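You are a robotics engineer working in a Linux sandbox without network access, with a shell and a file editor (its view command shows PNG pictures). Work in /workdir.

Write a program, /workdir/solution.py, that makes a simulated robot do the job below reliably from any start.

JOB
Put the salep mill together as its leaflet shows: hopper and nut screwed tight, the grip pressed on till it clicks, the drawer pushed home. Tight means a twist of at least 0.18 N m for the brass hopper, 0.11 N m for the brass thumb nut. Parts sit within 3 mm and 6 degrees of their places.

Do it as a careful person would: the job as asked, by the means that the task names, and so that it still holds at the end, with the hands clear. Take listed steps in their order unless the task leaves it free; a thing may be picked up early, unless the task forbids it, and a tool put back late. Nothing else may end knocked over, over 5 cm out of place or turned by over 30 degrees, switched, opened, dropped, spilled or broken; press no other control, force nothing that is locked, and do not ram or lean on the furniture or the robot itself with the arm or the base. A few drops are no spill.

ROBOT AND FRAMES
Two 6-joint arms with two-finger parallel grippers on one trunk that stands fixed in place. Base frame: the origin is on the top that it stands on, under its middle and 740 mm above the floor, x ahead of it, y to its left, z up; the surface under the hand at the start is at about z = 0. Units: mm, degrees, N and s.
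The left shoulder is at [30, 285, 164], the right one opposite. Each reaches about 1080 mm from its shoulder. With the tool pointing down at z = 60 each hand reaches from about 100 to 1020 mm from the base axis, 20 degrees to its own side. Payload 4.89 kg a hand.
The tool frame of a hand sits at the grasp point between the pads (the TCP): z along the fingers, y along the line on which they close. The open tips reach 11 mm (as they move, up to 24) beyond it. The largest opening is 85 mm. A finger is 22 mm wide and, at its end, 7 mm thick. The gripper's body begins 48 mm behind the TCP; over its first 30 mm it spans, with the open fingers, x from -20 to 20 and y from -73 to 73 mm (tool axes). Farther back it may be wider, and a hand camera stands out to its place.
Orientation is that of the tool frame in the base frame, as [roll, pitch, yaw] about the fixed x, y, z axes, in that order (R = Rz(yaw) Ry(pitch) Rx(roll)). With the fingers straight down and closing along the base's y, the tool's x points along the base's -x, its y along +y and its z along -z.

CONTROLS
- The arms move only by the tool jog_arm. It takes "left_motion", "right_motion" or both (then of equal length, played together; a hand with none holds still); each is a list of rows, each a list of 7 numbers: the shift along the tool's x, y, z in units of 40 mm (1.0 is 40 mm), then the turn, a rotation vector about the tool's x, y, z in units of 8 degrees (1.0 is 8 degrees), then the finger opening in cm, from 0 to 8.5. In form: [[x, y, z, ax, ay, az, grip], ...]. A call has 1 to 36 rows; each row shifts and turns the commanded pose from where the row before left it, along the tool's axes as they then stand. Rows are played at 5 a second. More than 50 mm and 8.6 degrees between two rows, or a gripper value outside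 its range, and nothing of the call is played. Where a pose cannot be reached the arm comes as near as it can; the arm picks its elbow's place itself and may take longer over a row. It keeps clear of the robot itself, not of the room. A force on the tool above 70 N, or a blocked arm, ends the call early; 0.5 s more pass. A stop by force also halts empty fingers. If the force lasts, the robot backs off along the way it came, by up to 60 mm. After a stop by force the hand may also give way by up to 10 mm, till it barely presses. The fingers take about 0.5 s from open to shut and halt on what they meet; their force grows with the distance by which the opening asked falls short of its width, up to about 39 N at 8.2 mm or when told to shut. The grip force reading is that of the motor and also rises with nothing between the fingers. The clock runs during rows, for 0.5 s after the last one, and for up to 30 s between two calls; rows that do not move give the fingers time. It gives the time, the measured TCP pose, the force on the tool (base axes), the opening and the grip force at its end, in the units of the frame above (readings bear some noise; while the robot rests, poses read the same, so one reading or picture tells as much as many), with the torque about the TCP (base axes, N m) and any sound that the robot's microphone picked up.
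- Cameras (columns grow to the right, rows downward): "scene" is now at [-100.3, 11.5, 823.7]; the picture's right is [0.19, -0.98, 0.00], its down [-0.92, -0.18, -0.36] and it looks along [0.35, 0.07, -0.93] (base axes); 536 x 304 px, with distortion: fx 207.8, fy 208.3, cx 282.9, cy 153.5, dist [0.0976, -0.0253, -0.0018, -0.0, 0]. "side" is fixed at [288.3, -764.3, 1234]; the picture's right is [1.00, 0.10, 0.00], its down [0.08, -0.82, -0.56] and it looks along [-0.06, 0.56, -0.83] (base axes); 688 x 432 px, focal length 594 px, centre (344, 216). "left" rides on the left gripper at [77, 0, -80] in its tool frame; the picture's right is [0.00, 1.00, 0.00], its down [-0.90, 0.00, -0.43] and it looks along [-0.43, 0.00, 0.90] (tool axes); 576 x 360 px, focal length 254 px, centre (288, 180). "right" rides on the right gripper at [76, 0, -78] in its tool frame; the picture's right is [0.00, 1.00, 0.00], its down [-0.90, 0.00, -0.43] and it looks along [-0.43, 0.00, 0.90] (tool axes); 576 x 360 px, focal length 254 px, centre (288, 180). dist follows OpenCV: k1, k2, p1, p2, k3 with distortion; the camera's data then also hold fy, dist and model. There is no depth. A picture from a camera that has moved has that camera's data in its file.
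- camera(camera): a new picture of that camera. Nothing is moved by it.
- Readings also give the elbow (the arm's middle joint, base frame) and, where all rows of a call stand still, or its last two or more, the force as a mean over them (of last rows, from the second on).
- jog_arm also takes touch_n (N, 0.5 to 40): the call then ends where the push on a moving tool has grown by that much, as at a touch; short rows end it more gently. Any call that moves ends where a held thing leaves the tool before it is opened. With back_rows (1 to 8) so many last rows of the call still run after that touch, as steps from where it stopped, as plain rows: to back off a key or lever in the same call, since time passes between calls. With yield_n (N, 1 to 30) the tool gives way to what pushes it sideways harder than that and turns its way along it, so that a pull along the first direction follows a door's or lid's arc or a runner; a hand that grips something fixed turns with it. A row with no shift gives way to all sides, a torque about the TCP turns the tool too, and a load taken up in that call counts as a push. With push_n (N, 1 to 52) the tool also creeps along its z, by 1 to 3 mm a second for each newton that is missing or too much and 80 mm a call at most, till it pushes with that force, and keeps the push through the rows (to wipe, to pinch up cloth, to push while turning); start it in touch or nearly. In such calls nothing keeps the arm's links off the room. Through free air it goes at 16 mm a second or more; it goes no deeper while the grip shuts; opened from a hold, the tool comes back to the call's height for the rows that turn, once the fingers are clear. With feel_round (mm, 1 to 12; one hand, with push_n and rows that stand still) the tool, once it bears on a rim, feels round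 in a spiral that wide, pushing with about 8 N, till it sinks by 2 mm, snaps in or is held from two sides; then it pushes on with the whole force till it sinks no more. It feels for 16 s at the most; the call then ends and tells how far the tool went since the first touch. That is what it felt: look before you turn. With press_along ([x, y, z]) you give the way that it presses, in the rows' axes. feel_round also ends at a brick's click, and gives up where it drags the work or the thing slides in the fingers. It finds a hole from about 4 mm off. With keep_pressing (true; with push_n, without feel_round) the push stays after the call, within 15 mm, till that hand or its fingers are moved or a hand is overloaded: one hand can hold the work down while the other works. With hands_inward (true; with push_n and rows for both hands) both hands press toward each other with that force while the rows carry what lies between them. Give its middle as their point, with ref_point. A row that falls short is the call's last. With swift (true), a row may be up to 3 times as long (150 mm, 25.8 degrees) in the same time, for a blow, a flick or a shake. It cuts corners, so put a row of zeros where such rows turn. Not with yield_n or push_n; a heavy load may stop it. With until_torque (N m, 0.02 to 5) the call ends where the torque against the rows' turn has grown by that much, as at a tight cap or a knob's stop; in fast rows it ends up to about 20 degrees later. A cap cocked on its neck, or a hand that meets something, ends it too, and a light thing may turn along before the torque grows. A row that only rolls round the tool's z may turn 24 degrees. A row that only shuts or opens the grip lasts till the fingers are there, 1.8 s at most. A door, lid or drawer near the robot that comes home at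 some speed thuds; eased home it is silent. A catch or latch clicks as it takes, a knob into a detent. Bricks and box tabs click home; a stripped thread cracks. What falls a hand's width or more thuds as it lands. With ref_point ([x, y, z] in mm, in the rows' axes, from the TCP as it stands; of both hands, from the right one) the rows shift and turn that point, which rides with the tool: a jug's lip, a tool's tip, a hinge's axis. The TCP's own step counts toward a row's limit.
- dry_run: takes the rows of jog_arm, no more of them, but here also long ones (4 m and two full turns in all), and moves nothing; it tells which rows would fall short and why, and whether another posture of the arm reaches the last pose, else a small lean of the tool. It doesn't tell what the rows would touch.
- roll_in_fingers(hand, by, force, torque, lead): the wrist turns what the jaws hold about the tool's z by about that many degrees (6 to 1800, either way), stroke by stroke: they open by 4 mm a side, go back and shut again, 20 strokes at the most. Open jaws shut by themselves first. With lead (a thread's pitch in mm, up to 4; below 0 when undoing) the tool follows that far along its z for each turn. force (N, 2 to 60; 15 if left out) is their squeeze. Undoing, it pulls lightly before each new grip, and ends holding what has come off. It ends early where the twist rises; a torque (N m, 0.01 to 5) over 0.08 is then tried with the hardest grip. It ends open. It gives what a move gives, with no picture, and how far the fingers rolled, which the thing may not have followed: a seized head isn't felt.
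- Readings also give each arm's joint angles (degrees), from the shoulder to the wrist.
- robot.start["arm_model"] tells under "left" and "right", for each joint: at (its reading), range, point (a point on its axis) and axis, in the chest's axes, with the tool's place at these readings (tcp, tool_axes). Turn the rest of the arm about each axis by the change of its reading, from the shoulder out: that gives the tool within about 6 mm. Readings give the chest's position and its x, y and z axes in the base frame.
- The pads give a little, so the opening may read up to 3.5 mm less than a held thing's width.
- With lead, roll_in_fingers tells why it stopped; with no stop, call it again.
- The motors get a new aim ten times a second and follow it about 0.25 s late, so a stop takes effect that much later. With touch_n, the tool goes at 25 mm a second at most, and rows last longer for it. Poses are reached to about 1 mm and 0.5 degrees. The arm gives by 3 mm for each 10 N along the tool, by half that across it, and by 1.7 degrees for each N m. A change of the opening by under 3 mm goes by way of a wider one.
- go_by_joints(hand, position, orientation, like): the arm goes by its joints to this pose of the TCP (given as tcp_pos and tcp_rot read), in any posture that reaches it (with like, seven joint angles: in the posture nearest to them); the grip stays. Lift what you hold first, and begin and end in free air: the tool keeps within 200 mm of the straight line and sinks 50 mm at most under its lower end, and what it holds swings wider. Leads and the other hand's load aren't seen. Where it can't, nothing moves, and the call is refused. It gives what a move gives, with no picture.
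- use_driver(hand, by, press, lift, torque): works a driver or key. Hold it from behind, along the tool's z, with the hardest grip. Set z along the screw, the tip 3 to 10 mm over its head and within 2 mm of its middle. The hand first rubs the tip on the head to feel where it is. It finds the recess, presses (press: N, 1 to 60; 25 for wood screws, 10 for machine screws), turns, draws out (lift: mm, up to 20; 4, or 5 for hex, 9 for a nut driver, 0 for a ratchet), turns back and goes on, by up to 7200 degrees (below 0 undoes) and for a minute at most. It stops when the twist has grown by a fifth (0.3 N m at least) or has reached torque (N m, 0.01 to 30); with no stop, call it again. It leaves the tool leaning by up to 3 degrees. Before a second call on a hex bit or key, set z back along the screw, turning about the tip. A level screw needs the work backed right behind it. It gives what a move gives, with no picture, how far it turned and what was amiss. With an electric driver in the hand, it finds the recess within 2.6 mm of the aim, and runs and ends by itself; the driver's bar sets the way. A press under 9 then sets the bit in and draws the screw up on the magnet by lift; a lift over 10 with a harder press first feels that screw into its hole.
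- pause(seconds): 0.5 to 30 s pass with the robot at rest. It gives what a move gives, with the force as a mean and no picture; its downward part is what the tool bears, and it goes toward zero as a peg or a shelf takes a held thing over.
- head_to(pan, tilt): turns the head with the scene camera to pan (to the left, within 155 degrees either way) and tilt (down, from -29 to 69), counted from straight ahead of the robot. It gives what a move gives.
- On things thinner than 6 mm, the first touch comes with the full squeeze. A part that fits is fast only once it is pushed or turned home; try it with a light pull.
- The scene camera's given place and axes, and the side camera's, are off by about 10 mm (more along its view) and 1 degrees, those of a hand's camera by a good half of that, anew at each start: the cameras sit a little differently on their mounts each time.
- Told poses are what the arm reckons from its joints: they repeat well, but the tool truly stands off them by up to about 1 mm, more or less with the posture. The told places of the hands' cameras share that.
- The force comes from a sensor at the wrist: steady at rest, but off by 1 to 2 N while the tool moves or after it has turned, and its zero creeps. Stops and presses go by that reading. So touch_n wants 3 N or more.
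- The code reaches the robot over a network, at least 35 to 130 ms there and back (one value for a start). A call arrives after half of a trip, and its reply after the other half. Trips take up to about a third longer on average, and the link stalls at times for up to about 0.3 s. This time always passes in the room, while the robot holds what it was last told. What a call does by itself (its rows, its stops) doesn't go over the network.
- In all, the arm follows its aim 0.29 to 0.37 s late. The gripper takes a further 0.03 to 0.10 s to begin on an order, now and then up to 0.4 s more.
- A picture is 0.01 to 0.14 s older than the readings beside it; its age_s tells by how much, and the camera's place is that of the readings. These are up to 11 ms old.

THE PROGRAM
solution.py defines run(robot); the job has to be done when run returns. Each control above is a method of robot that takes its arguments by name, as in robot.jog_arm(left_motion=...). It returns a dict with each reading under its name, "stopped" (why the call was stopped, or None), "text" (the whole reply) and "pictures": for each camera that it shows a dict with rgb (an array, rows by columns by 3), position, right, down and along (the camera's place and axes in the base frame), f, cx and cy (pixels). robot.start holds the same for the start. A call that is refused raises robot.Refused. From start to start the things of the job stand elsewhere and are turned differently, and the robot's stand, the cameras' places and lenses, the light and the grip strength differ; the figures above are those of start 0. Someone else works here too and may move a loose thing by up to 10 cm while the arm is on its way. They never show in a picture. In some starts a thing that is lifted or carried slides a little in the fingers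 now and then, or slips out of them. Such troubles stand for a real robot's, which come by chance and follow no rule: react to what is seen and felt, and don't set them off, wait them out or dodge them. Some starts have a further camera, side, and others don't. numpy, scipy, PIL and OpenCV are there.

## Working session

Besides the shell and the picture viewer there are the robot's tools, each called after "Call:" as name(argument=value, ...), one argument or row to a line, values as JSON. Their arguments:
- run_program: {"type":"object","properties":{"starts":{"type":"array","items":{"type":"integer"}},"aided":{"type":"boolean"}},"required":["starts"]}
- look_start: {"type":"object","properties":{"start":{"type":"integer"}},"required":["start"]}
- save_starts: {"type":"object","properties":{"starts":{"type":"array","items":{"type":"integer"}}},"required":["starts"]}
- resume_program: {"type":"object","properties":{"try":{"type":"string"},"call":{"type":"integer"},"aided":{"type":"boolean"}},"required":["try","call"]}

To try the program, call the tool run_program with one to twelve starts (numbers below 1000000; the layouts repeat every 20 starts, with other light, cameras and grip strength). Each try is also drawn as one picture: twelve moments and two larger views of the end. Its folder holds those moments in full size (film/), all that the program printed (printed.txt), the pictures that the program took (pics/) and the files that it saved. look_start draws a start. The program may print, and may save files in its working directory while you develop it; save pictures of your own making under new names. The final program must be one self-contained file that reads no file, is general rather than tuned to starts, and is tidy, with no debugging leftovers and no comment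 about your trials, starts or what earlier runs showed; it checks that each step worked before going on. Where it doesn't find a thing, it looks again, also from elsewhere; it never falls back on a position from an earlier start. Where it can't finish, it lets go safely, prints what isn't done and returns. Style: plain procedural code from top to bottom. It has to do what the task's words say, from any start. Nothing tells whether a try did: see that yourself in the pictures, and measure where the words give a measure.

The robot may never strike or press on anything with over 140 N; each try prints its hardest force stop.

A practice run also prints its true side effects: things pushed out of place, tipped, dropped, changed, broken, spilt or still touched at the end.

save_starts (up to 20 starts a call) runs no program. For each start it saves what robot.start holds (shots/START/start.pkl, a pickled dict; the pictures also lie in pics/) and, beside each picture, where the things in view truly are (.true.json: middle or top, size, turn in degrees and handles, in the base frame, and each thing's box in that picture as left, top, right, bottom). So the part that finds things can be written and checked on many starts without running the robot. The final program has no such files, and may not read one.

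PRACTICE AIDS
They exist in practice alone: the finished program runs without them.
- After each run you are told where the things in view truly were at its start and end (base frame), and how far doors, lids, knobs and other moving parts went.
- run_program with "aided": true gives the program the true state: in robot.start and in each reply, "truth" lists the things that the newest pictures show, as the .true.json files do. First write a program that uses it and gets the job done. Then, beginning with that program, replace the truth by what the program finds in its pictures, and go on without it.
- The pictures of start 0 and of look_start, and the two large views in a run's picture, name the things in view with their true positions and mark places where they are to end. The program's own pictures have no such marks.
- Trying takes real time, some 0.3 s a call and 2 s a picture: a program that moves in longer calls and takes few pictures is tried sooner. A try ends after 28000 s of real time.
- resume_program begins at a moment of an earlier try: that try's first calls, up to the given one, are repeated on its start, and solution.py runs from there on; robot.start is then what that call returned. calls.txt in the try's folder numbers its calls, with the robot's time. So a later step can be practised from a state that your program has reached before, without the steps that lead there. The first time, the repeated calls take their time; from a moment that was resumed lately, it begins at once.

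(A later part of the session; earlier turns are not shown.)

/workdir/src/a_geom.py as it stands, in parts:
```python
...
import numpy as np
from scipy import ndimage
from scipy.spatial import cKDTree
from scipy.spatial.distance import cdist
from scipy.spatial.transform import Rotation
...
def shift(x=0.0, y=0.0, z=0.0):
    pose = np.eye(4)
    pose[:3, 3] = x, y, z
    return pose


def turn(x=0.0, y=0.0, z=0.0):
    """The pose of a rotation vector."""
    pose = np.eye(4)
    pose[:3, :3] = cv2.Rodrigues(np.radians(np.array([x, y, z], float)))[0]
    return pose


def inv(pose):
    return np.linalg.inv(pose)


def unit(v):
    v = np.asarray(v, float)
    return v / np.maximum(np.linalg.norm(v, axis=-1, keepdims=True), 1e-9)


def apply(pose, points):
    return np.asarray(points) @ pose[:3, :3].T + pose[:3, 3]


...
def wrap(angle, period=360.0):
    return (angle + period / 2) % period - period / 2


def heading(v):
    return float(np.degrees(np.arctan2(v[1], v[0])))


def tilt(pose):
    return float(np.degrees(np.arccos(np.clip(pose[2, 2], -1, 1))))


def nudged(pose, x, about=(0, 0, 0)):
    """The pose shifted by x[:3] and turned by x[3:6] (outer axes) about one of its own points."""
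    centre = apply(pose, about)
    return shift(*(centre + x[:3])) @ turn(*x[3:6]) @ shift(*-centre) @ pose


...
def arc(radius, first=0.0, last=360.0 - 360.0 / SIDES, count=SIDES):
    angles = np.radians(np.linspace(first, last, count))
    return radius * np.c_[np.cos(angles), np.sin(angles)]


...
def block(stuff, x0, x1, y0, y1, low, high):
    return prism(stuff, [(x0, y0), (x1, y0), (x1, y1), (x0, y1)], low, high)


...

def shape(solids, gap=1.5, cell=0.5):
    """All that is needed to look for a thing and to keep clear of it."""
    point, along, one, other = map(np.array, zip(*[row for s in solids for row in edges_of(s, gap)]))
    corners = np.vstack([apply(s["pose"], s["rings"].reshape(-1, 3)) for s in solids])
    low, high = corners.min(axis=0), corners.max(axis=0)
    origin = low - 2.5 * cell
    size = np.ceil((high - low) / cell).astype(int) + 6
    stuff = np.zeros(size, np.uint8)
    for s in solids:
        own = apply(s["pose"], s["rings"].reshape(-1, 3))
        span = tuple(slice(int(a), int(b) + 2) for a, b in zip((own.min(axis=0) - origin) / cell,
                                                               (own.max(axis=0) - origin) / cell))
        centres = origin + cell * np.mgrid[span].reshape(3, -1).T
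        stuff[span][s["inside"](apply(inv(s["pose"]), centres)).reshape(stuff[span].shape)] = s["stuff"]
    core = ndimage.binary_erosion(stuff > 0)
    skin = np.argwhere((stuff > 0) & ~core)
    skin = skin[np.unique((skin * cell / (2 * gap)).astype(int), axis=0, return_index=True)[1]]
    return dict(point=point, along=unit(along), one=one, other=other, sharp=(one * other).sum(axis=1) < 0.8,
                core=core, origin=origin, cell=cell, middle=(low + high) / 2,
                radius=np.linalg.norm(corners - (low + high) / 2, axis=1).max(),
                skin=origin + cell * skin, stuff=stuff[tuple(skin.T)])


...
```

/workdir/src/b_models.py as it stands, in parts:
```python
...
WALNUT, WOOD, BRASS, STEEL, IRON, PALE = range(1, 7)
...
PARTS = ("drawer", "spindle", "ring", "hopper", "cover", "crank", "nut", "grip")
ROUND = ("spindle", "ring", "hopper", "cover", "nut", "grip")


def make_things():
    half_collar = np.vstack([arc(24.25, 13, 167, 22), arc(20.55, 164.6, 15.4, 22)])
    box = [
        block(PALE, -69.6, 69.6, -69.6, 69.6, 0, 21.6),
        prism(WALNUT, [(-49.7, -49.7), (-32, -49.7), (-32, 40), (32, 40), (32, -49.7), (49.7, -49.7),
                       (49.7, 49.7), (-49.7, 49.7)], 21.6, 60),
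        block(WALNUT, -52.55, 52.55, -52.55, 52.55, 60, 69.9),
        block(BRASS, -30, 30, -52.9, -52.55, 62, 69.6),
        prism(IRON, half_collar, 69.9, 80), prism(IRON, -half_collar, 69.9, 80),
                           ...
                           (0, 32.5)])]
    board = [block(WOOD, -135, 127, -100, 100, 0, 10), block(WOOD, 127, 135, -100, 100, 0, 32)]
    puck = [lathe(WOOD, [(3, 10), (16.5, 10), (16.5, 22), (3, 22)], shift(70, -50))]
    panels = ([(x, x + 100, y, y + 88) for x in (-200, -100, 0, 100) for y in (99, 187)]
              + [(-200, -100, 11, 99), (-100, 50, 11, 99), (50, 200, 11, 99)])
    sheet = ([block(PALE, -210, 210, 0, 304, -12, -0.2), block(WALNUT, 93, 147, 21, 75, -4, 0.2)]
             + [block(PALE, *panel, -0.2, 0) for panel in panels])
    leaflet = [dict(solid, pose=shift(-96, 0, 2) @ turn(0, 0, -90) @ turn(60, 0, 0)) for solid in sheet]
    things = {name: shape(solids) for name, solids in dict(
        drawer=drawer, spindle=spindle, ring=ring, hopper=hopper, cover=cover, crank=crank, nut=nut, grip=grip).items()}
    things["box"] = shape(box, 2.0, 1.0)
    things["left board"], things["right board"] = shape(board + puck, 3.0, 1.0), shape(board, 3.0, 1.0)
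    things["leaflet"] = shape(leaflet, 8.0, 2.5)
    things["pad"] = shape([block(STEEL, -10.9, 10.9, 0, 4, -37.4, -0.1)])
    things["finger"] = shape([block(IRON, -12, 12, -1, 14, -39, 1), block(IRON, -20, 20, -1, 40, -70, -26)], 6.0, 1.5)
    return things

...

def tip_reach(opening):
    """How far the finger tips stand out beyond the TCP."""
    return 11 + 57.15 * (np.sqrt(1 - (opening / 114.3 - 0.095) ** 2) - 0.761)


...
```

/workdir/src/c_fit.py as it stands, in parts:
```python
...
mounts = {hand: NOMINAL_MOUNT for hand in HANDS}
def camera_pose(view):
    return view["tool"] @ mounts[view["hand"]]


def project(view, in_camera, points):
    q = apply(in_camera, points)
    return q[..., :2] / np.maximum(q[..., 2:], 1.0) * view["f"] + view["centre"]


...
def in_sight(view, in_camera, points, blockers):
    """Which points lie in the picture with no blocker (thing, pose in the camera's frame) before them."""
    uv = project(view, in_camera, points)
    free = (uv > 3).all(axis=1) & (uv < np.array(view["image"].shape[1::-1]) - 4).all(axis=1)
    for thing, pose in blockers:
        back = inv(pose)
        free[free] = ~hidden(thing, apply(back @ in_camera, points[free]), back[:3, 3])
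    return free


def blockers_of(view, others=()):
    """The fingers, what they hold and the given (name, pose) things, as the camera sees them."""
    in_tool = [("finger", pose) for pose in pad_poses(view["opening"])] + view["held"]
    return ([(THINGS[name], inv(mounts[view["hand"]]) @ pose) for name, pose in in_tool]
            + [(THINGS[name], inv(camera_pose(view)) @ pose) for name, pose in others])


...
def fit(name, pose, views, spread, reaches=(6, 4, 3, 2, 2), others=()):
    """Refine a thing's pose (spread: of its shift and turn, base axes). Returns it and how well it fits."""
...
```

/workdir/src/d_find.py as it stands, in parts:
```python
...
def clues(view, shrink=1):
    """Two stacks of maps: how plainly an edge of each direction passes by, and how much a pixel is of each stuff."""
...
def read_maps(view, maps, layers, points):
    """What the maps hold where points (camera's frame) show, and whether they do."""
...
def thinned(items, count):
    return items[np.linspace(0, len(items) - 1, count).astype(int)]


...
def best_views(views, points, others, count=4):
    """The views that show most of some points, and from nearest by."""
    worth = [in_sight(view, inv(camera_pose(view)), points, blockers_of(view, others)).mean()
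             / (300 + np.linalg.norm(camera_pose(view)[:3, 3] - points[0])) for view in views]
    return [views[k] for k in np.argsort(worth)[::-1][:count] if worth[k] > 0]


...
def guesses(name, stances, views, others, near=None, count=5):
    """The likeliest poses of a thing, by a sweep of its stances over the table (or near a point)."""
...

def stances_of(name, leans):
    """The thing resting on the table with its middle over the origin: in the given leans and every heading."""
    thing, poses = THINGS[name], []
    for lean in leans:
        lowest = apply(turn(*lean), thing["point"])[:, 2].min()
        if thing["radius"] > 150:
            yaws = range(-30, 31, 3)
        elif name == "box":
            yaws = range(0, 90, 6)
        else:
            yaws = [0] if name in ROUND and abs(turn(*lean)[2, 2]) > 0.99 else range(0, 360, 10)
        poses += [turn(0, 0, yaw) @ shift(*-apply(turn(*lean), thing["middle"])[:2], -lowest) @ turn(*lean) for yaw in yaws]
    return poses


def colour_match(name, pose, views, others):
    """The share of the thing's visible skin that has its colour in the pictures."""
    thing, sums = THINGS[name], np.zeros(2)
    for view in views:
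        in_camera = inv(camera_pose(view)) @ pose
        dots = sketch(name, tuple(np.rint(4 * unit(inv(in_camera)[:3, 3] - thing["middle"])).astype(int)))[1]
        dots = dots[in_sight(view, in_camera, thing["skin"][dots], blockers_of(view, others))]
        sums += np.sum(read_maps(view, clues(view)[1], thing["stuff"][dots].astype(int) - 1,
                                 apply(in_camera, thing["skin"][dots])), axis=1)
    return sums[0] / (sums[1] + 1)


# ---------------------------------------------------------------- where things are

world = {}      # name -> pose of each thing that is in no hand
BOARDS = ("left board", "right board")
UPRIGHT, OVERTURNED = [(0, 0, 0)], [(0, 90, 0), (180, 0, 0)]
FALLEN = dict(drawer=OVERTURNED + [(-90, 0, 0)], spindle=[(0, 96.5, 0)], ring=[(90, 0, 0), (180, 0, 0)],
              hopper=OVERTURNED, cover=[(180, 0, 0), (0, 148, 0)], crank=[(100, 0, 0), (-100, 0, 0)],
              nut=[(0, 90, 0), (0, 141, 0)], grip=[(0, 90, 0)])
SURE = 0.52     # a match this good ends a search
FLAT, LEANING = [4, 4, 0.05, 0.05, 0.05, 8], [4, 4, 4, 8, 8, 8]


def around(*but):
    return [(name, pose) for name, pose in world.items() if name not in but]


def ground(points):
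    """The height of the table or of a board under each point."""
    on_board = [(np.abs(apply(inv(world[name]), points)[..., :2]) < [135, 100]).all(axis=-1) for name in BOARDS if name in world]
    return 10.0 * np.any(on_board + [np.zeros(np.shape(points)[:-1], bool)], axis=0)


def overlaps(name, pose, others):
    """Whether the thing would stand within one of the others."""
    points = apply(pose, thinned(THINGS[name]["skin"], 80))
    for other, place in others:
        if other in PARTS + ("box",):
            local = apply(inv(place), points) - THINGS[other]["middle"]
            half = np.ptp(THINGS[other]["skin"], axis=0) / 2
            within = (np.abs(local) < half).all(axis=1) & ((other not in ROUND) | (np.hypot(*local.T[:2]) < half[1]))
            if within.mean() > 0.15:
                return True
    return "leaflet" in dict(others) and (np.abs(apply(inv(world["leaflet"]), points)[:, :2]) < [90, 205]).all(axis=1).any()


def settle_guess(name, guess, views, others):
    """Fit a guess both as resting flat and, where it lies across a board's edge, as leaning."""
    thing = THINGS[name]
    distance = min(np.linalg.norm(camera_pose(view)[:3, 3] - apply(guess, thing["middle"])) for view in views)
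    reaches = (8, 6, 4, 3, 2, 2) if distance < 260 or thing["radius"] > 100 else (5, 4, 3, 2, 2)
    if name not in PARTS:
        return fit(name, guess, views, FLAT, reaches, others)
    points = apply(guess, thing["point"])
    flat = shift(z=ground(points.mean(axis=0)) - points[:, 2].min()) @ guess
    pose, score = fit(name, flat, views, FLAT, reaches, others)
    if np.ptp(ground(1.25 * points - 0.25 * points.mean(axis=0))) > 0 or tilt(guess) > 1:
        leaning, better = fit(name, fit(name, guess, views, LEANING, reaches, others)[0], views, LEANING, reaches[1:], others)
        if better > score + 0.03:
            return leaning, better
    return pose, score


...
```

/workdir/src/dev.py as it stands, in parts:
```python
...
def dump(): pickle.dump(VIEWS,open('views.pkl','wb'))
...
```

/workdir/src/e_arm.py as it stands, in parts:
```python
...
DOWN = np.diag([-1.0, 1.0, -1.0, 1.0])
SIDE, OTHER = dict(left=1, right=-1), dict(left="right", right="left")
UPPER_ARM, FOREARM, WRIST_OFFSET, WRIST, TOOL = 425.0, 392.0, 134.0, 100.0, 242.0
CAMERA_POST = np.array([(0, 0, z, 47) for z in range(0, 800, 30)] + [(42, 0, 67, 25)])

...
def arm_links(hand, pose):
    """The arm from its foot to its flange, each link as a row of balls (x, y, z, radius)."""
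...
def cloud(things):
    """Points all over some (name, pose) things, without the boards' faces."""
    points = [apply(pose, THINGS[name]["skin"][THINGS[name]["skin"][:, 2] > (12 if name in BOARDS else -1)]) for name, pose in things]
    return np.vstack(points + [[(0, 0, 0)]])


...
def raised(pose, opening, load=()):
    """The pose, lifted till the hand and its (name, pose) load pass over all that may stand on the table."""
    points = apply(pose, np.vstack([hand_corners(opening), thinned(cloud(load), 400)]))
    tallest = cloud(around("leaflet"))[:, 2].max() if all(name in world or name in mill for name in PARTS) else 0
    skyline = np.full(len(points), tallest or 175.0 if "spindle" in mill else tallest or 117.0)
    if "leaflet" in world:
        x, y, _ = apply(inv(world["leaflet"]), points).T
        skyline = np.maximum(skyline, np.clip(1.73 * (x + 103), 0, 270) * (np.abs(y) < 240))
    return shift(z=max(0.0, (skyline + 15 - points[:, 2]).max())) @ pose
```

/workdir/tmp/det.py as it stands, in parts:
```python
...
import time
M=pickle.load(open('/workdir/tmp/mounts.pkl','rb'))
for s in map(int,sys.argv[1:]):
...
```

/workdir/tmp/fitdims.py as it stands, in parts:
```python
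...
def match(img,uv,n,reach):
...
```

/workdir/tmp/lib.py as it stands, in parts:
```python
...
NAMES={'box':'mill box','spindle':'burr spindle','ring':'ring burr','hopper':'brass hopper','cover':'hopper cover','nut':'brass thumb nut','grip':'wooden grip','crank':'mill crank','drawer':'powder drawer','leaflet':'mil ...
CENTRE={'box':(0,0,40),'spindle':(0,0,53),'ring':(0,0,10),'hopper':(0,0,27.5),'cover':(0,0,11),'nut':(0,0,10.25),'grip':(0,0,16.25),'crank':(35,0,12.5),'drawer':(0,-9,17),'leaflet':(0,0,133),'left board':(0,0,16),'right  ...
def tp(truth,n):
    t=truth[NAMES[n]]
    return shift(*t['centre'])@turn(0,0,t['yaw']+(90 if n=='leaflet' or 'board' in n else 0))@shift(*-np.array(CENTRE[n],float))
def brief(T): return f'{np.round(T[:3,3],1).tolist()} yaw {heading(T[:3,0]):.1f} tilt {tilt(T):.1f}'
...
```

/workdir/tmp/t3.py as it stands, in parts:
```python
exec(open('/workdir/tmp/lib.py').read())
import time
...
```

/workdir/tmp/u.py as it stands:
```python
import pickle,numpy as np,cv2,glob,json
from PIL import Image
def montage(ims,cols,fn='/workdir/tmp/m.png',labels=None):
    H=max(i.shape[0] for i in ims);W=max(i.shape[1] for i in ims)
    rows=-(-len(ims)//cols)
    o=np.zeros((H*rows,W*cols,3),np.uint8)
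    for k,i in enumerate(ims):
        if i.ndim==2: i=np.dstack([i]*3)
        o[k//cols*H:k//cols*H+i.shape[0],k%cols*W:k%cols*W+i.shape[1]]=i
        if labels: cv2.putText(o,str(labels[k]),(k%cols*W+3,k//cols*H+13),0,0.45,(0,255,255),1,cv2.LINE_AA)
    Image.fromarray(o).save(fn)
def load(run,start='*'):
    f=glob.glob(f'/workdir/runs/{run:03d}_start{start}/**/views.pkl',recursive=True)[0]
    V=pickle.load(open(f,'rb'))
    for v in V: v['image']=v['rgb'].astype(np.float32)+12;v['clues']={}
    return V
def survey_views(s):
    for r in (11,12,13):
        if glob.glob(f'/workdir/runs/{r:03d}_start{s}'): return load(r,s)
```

View /workdir/tmp/m.png

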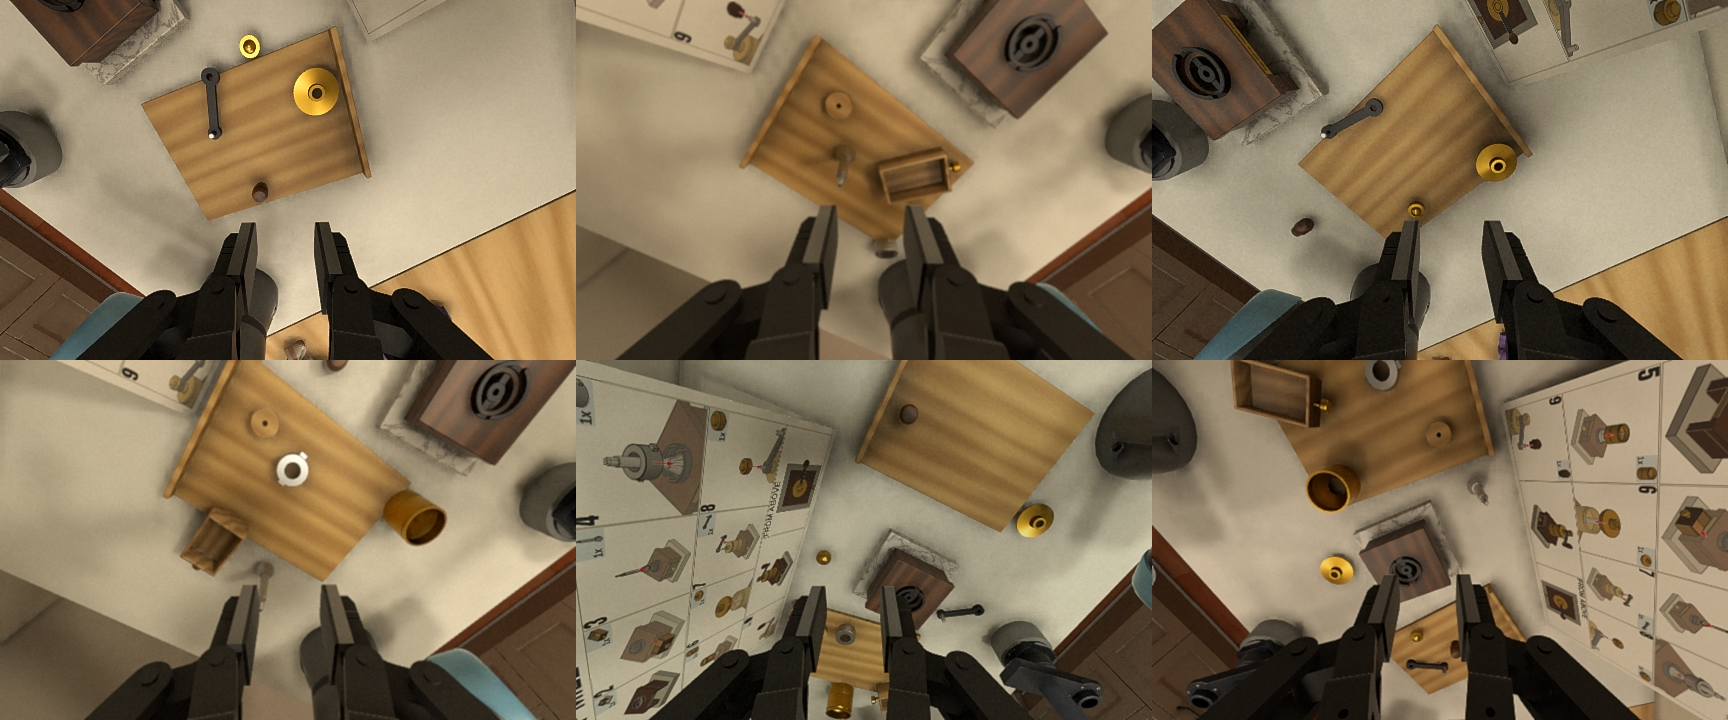

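```bash
cd /workdir && python - <<'E'
exec(open('/workdir/tmp/lib.py').read())
M=pickle.load(open('/workdir/tmp/mounts.pkl','rb'));ims=[]
for s,k in((0,4),(7,12),(6,4),(15,4),(13,4),(13,12)):
    mounts.update(M[s]);v=survey_views(s)[k];im=cv2.resize((255*(v['rgb']/255)**.6).astype(np.uint8),None,fx=2.5,fy=2.5,interpolation=cv2.INTER_CUBIC)
    for z in (0,50,100,150,200):
        uv=(project(v,inv(camera_pose(v)),np.c_[arc(45),np.full(48,z)])+.5)*2.5
        cv2.polylines(im,[uv.astype(np.int32)],True,(0,255,0));cv2.putText(im,str(z),tuple(uv.mean(0).astype(int).tolist()),0,.5,(255,255,0))
    ims.append(im[450:,900:] if k==4 else im[450:,:540])
montage(ims,3)
E
```

```text
(no output)
```

View /workdir/tmp/m.png

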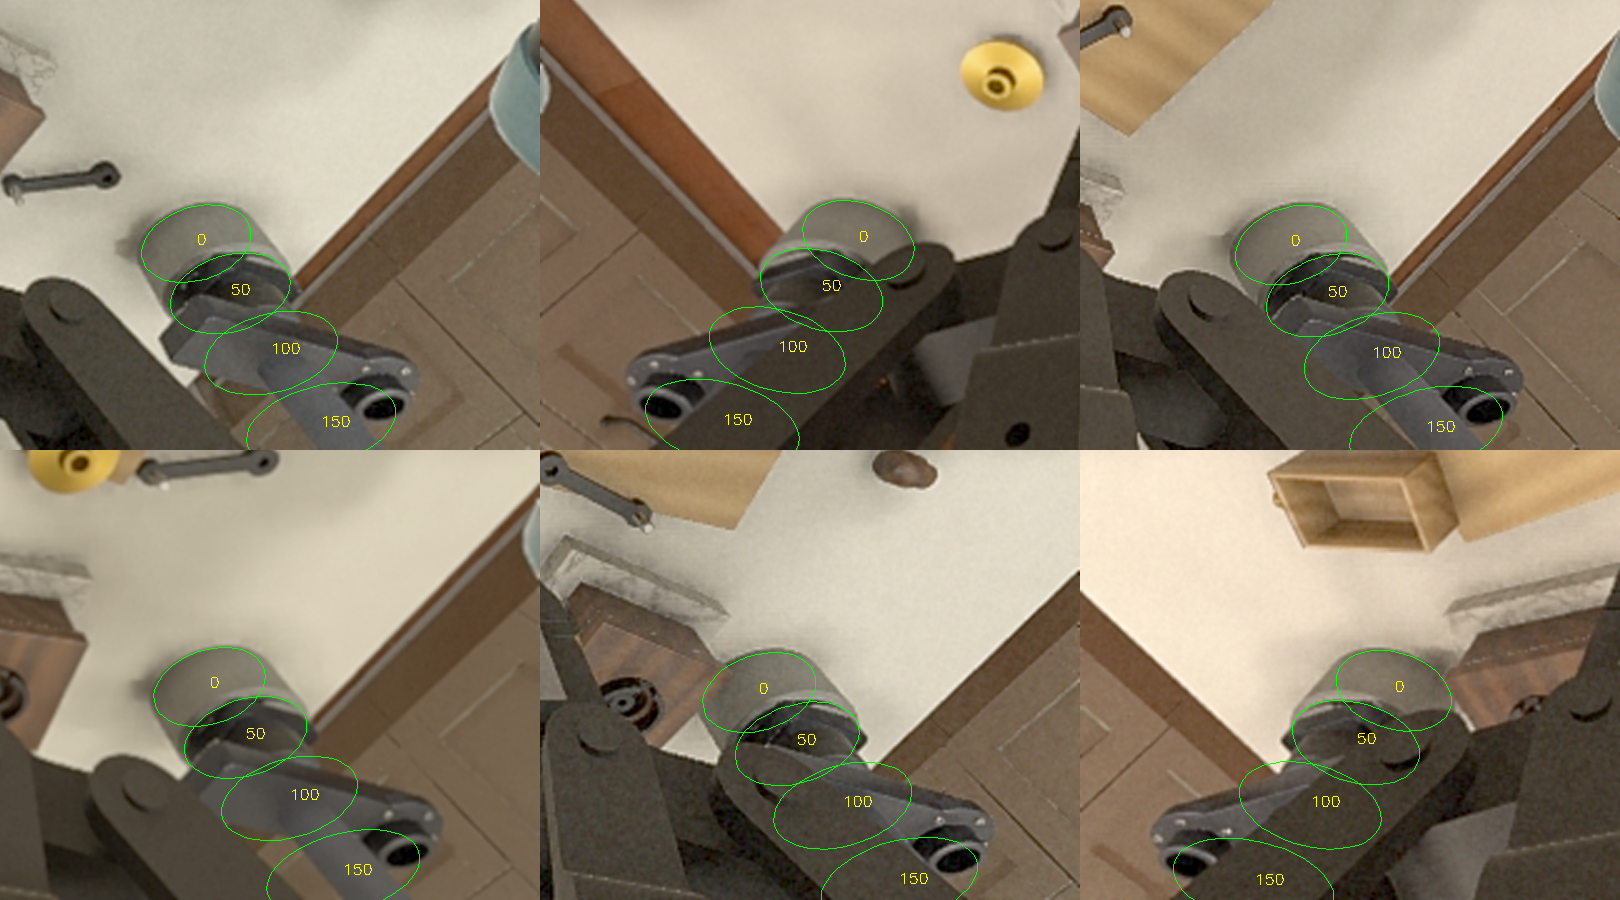

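```bash
cd /workdir && python - <<'E'
def sub(fn,a,b):
    s=open(fn).read();assert s.count(a)==1,(fn,a,s.count(a));open(fn,'w').write(s.replace(a,b))
f='src/b_models.py';s=open(f).read()
i=s.index("    things = {name: shape(solids)");j=s.index("def tip_reach")
s=s[:i]+'''    finger = [block(IRON, -12, 12, -1, 14, -39, 1), block(IRON, -20, 20, -1, 40, -70, -26)]
    return {"box": box, "drawer": drawer, "spindle": spindle, "ring": ring, "hopper": hopper, "cover": cover,
            "crank": crank, "nut": nut, "grip": grip, "left board": board + puck, "right board": board,
            "leaflet": leaflet, "finger": finger}


SOLIDS = make_solids()
GRAIN = {"box": (2.0, 1.0), "left board": (3.0, 1.0), "right board": (3.0, 1.0), "leaflet": (6.0, 2.5), "finger": (6.0, 1.5)}
THINGS = {name: shape(solids, *GRAIN.get(name, (1.5, 0.5))) for name, solids in SOLIDS.items()}


'''+s[j:]
s=s.replace("def make_things():","def make_solids():").replace('ROUND = ("spindle", "ring", "hopper"','ROUND = ("spindle", "hopper"')
open(f,'w').write(s)
sub('src/a_geom.py',"def shape(solids, gap=1.5, cell=0.5):","def shape(solids, gap, cell):")
f='src/c_fit.py'
sub(f,'''    """Which points lie in the picture with no blocker (thing, pose in the camera's frame) before them."""
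    uv = project(view, in_camera, points)
    free = (uv > 3).all(axis=1) & (uv < np.array(view["image"].shape[1::-1]) - 4).all(axis=1)
''','''    """Which points lie in the picture with no arm and no blocker (thing, pose in the camera's frame) before them."""
    uv, rays, balls = project(view, in_camera, points), apply(in_camera, points), view["arms"]
    along = np.clip(unit(rays) @ balls[:, :3].T, 0, np.linalg.norm(rays, axis=1, keepdims=True))
    missed = np.linalg.norm(along[..., None] * unit(rays)[:, None] - balls[:, :3], axis=2) > balls[:, 3]
    free = (uv > 3).all(axis=1) & (uv < 2 * view["centre"] - 3).all(axis=1) & missed.all(axis=1)
''')
f='src/d_find.py'
sub(f,'''        elif name == "box":
            yaws = range(0, 90, 6)
''','''        elif name == "box":
            yaws = heading(world.get(name, np.eye(4))[:, 0]) + np.arange(-42, 48, 6)
''')
s=open(f).read()
i=s.index("def colour_match");j=s.index("# ---------------------------------------------------------------- where")
s=s[:i]+'''def colour_match(name, pose, views, others):
    """How well the thing's visible skin has its colours in the pictures, each of its stuffs counting alike."""
    thing, stuffs = THINGS[name], np.unique(THINGS[name]["stuff"])
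    rng, sums = np.random.default_rng(0), np.zeros((len(stuffs), 2))
    for view, (k, stuff) in itertools.product(views, enumerate(stuffs)):
        in_camera = inv(camera_pose(view)) @ pose
        dots = rng.permutation(thing["skin"][thing["stuff"] == stuff])[:100]
        dots = dots[in_sight(view, in_camera, dots, blockers_of(view, others) + [(thing, in_camera)])]
        sums[k] += np.sum(read_maps(view, clues(view)[1], int(stuff) - 1, apply(in_camera, dots)), axis=1)
    weights = np.minimum(sums[:, 1], 10)
    return weights @ (sums[:, 0] / (sums[:, 1] + 1)) / (weights.sum() + 0.1)


'''+s[j:]
i=s.index("def settle_guess")
s=s[:i]+'''def best_turn(name, pose, views, others, angles):
    """The thing turned about its own z axis to whichever of the angles fits best."""
    return max((pose @ turn(z=angle) for angle in angles), key=lambda turned: fit(name, turned, views, FIXED, (2,), others)[1])


def refine(name, guess, views):
    """Fit a guess as resting flat and, across a board's edge, also as leaning. Returns the pose and its match."""
    thing, others = THINGS[name], around(name)
    views = best_views(views, apply(guess, thinned(thing["skin"], 30)), others)
    if not views:
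        return guess, 0.0
    distance = min(np.linalg.norm(camera_pose(view)[:3, 3] - apply(guess, thing["middle"])) for view in views)
    reaches = (8, 6, 4, 3, 2, 2) if distance < 260 or thing["radius"] > 100 else (5, 4, 3, 2, 2)
    points = apply(guess, thing["point"])
    pose, score = fit(name, resting(name, guess), views, FLAT, reaches, others)
    if name in PARTS and (np.ptp(ground(1.25 * points - 0.25 * points.mean(axis=0))) > 0 or tilt(guess) > 1):
        leaning = fit(name, guess, views, LEANING, reaches, others)[0]
        leaning, better = fit(name, leaning, views, LEANING, reaches[1:], others)
        if better > score + 0.03:
            pose, score = leaning, better
    if name == "ring":
        pose, score = fit(name, best_turn(name, pose, views, others, range(-90, 90, 6)), views, FLAT, (3, 2, 2), others)
    return pose, score * (0.5 + 0.5 * min(1.0, colour_match(name, pose, views, others) / 0.6))


def locate(name, views, near=None, leans=UPRIGHT):
    """Search the pictures for a thing, all over or near a (point, radius). Returns its likeliest pose and match."""
    best, others = (None, 0.0), around(name)
    for lean in leans:
        for guess in guesses(name, stances_of(name, lean), views, others, near):
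            if not overlaps(name, guess, others):
                best = max(best, refine(name, guess, views), key=lambda found: found[1])
    return best
'''
s=s.replace('''world = {}      # name -> pose of each thing that is in no hand
''','''world = {}      # name -> where each loose thing was last seen
mill = {}       # name -> pose in the box's frame of each part that is fitted; these then belong to the box's shape
''').replace('''SURE = 0.52     # a match this good ends a search
FLAT, LEANING = [4, 4, 0.05, 0.05, 0.05, 8], [4, 4, 4, 8, 8, 8]
''','''FIXED, FLAT, LEANING = [0.01] * 6, [4, 4, 0.05, 0.05, 0.05, 8], [4, 4, 4, 8, 8, 8]
FOUND = 0.4     # the least match for a thing to count as seen
''').replace('''def overlaps(''','''def resting(name, pose):
    """The pose set down on the table or a board, and level if it is nearly so."""
    middle = THINGS[name]["middle"]
    if tilt(pose) < 30:
        pose = shift(*apply(pose, middle)) @ turn(z=heading(pose[:, 0])) @ shift(*-middle)
    floor = ground(apply(pose, middle)) if name in PARTS else 0.0
    return shift(z=floor - apply(pose, THINGS[name]["point"])[:, 2].min()) @ pose


def overlaps(''')
i=s.index("def stances_of");j=s.index("def colour_match")
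s=s[:i]+'''def stances_of(name, lean):
    """The thing resting on the table with its middle over the origin, in a given lean and each likely heading."""
    thing, leaning = THINGS[name], turn(*lean)
    if name == "box":
        yaws = heading(world.get(name, np.eye(4))[:, 0]) + np.arange(-42, 48, 6)
    elif name not in PARTS:
        yaws = range(-30, 31, 3)
    else:
        yaws = [0] if name in ROUND and abs(leaning[2, 2]) > 0.99 else range(0, 360, 10)
    stance = shift(*-apply(leaning, thing["middle"])[:2], -apply(leaning, thing["point"])[:, 2].min()) @ leaning
    return [turn(z=yaw) @ stance for yaw in yaws]


'''+s[j:]
open(f,'w').write(s)
f='src/e_arm.py'
sub(f,"CAMERA_POST = np.array([(0, 0, z, 47) for z in range(0, 800, 30)] + [(42, 0, 67, 25)])","CAMERA_POST = np.array([(0, 0, z, 47 if z < 70 else 28) for z in range(0, 600, 22)] + [(42, 0, 72, 27)], float)")
sub(f,'''    tallest = cloud(around("leaflet"))[:, 2].max() if all(name in world or name in mill for name in PARTS) else 0
    skyline = np.full(len(points), tallest or 175.0 if "spindle" in mill else tallest or 117.0)
''','''    tops = [apply(place, THINGS[name]["point"])[:, 2].max() for name, place in around("leaflet")]
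    skyline = np.full(len(points), max(tops + [TALLEST_PART]))
''')
sub(f,"CAMERA_POST = np","TALLEST_PART = 116.0\nCAMERA_POST = np")
E
cat > tmp/det.py <<'E'
exec(open('/workdir/tmp/lib.py').read())
import time
M=pickle.load(open('/workdir/tmp/mounts.pkl','rb'))
HOME={'left':shift(330,480,330)@DOWN,'right':shift(330,-480,330)@DOWN}
for s in map(int,sys.argv[1:]):
    V=survey_views(s)[:16];V=V[1:8]+V[9:];mounts.update(M[s]);T=V[-1]['truth'];world.clear();world['box']=tp(T,'box');line='';t=time.time()
    for v in V:
        b=np.vstack(arm_links(v['hand'],v['tool'])[:3]+arm_links(OTHER[v['hand']],HOME[OTHER[v['hand']]])[:3]);b=b[b[:,2]<300]
        v['arms']=np.c_[apply(inv(camera_pose(v)),b[:,:3]),b[:,3]]
    for n in ('leaflet',)+BOARDS+('hopper','cover','drawer','crank','grip','nut','spindle','ring'):
        near={'left board':(np.array([330,300]),250),'right board':(np.array([330,-250]),250),'leaflet':(np.array([600,0]),180)}.get(n)
        P,sc=locate(n,V,near)
        if sc<.45 and n in PARTS:
            Q,s2=locate(n,V,near,FALLEN[n]);line+=f' [{sc*100:.0f}/{s2*100:.0f}]'
            if s2>sc+.05: P,sc=Q,s2
        if P is None: line+=f' {n} NONE';continue
        world[n]=P;tr=T[NAMES[n]];e=np.linalg.norm(apply(P,CENTRE[n])-tr['centre'])
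        dy=wrap(heading((inv(tp(T,n))@P)[:3,0]),180 if n=='ring' else 360) if n not in ROUND else 0
        line+=f" {n[:3]} {sc*100:.0f}"+(f"(!{e:.0f}mm y{dy:.0f} t{tilt(P):.0f}/{tr['tilt']})" if e>(8 if n=='leaflet' else 3) or abs(dy)>4 or abs(tilt(P)-tr['tilt'])>4 else '')
    print(s,line,f'{time.time()-t:.0f}s',flush=True)
    pickle.dump(dict(world),open(f'/workdir/tmp/world{s}.pkl','wb'))
E
export OMP_NUM_THREADS=1 OPENBLAS_NUM_THREADS=1; python tmp/det.py 0 1 2 3 4 5 6 7 8 9 > tmp/o1 2>&1 & python tmp/det.py 10 11 12 13 14 15 16 17 18 19 > tmp/o2 2>&1; wait; cat tmp/o1 tmp/o2
```

```text
0  lea 44 lef 65 rig 77 hop 72 cov 73 dra 71 cra 63 gri 76 nut 71 spi 66 rin 69 38s
1  lea 46 lef 61 rig 73 hop 67 cov 63 dra 54 cra 62 gri 67 nut 67 spi 58 rin 61 39s
2  lea 41 lef 69 rig 71 hop 73 cov 81 dra 72 cra 59 gri 64 nut 69 spi 70 rin 72 34s
3  lea 40 lef 68 rig 74 hop 58 cov 68 dra 65 cra 63 gri 58 nut 58 [27/58] spi 58 rin 59 52s
4  lea 46 lef 68 rig 74 hop 68 cov 73 dra 54(!4mm y-1 t6/11) cra 69 gri 79 nut 70 spi 72 rin 61 39s
5  lea 39 lef 57 rig 64 hop 52 cov 73 dra 51 cra 52 gri 76 [0/42] nut 42(!2mm y0 t156/0) spi 52 rin 60 37s
6  lea 43 lef 64 rig 76 hop 62 cov 76 dra 65 cra 68 gri 85 nut 63 [45/30] spi 45 rin 55 55s
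7  lea 39 lef 61 rig 76 hop 68 cov 54 dra 70 cra 57 gri 55 nut 53 spi 57 rin 66 46s
8  lea 43 lef 72 rig 78 hop 78 cov 78 dra 65 cra 71 gri 80 nut 77 spi 67 rin 76 38s
9  lea 42 lef 59 rig 80 hop 67 cov 81 dra 46 cra 68 gri 78 nut 64 spi 48 rin 52 39s
10  lea 35 lef 55 rig 67 hop 67 cov 72 dra 65 cra 54 gri 62 nut 56 spi 62 rin 53 41s
11  lea 42 lef 61 rig 77 hop 56 cov 68 dra 46 cra 61 gri 69 nut 73 spi 52 rin 56 38s
12  lea 35 lef 63 rig 76 hop 67 cov 79 dra 61 cra 70 gri 69 nut 77 [17/64] spi 64 rin 62 52s
13  lea 43 lef 70 rig 70 hop 69 cov 79 dra 67 cra 69 [37/77] gri 77 nut 71 spi 54 rin 69 43s
14  lea 37 lef 70 rig 68 hop 63 cov 65 dra 68 cra 62 gri 53 nut 65 spi 59 rin 61 36s
15  lea 43 lef 58 rig 75 [41/38] hop 41(!3mm y0 t7/13) cov 66 dra 50 cra 53 gri 60 nut 68 spi 57 rin 56 45s
16  lea 39 lef 56 rig 76 hop 61 cov 72 dra 58 cra 60 [25/72] gri 72 nut 72 spi 61 rin 64 36s
17  lea 36 lef 66 rig 70 hop 70 cov 73 dra 68 cra 62 gri 67 nut 69(!1mm y0 t4/0) spi 71 rin 66 41s
18  lea 45 lef 62 rig 74 hop 75 cov 75 dra 72 cra 62 gri 79 nut 66 spi 71 rin 73 39s
19  lea 39 lef 62 rig 79 hop 54 cov 74 dra 65 cra 70 gri 76 nut 65 spi 68 rin 65 41s
```

```bash
cd /workdir && cat > tmp/ed.py <<'E'
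def sub(fn,a,b):
    fn='/workdir/src/'+fn if '/' not in fn else fn
    s=open(fn).read();assert s.count(a)==1,(fn,a,s.count(a));open(fn,'w').write(s.replace(a,b))
def put(fn,name,new):
    """replace top-level def `name` by text"""
    import re
    fn='/workdir/src/'+fn
    s=open(fn).read();i=s.index('\ndef '+name+'(')+1
    m=re.search(r'\n\n\n(?=\S)',s[i:]);j=i+m.start() if m else len(s)-1
    open(fn,'w').write(s[:i]+new.strip('\n')+s[j:] if new else s[:i]+s[j+3:])
E
python - <<'E'
exec(open('/workdir/tmp/ed.py').read())
sub('a_geom.py',"from scipy import ndimage\n","from scipy import ndimage\nfrom scipy.optimize import linprog\n")
sub('d_find.py','def overlaps(','''def tipped(name, pose):
    """The pose leant over till its middle is as low as the ground under it allows."""
    middle = THINGS[name]["middle"]
    points = apply(pose, THINGS[name]["point"])
    x, y, _ = np.radians(points - apply(pose, middle)).T
    lift, roll, pitch = linprog([1, 0, 0], -np.c_[np.ones(len(x)), y, -x], points[:, 2] - ground(points),
                                bounds=[(None, None), (-20, 20), (-20, 20)]).x
    return nudged(pose, np.array([0, 0, lift, roll, pitch, 0]), middle)


def overlaps(''')
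sub('d_find.py','''        leaning = fit(name, guess, views, LEANING, reaches, others)[0]
        leaning, better = fit(name, leaning, views, LEANING, reaches[1:], others)
        if better > score + 0.03:
''','''        leanings = [fit(name, fit(name, start, views, LEANING, reaches, others)[0], views, LEANING, reaches[1:], others)
                    for start in (guess, tipped(name, guess), tipped(name, pose))]
        leaning, better = max(leanings, key=lambda found: found[1])
        if better > score + 0.03:
''')
E
export OMP_NUM_THREADS=1 OPENBLAS_NUM_THREADS=1; python tmp/det.py 1 4 5 > tmp/o1 2>&1 & python tmp/det.py 9 11 15 > tmp/o2 2>&1; wait; cat tmp/o1 tmp/o2
python - <<'E'
exec(open('/workdir/tmp/lib.py').read())
M=pickle.load(open('/workdir/tmp/mounts.pkl','rb'));mounts.update(M[5]);V=survey_views(5);T=V[-1]['truth'];print(T[NAMES['nut']],T['mill leaflet'],T['crank board'])
W=pickle.load(open('/workdir/tmp/world5.pkl','rb'));print(brief(W['leaflet']))
montage([V[k]['rgb'] for k in(0,1,2,4)],2)
E
```

```text
1  lea 46 lef 61 rig 73 hop 67 cov 63 dra 54 cra 62 gri 67 nut 67 spi 58 rin 61 48s
4  lea 46 lef 68 rig 74 hop 68 cov 73 dra 58(!17mm y179 t11/11) cra 69 gri 79 nut 70 spi 72 rin 61 40s
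5  lea 39 lef 57 rig 64 hop 52 cov 73 dra 51 cra 61 gri 76 [0/44] nut 44(!2mm y0 t163/0) spi 52 rin 60 37s
9  lea 42 lef 59 rig 80 hop 67 cov 81 dra 46 cra 68 gri 78 nut 64 spi 48 rin 52 43s
11  lea 42 lef 61 rig 77 hop 56 cov 68 dra 46 cra 61 gri 69 nut 73 spi 52 rin 56 40s
15  lea 43 lef 58 rig 75 hop 60 cov 66 dra 50 cra 53 gri 60 nut 68 spi 57 rin 56 38s
{'name': 'brass thumb nut', 'centre': [535.0, -157.0, 10.0], 'size': [25.0, 25.0, 20.0], 'yaw': -11.0, 'tilt': 0, 'foot_top_z': [0.0, 21.0]} {'name': 'mill leaflet', 'centre': [620.0, 93.0, 133.0], 'size': [420.0, 193.0, 265.0], 'yaw': -90.0, 'tilt': 0, 'foot_top_z': [0.0, 265.0]} {'name': 'crank board', 'centre': [378.0, -122.0, 16.0], 'size': [200.0, 270.0, 32.0], 'yaw': -90.0, 'tilt': 0, 'foot_top_z': [0.0, 32.0]}
[614.6, 93.3, 4.0] yaw -0.1 tilt 0.0
```

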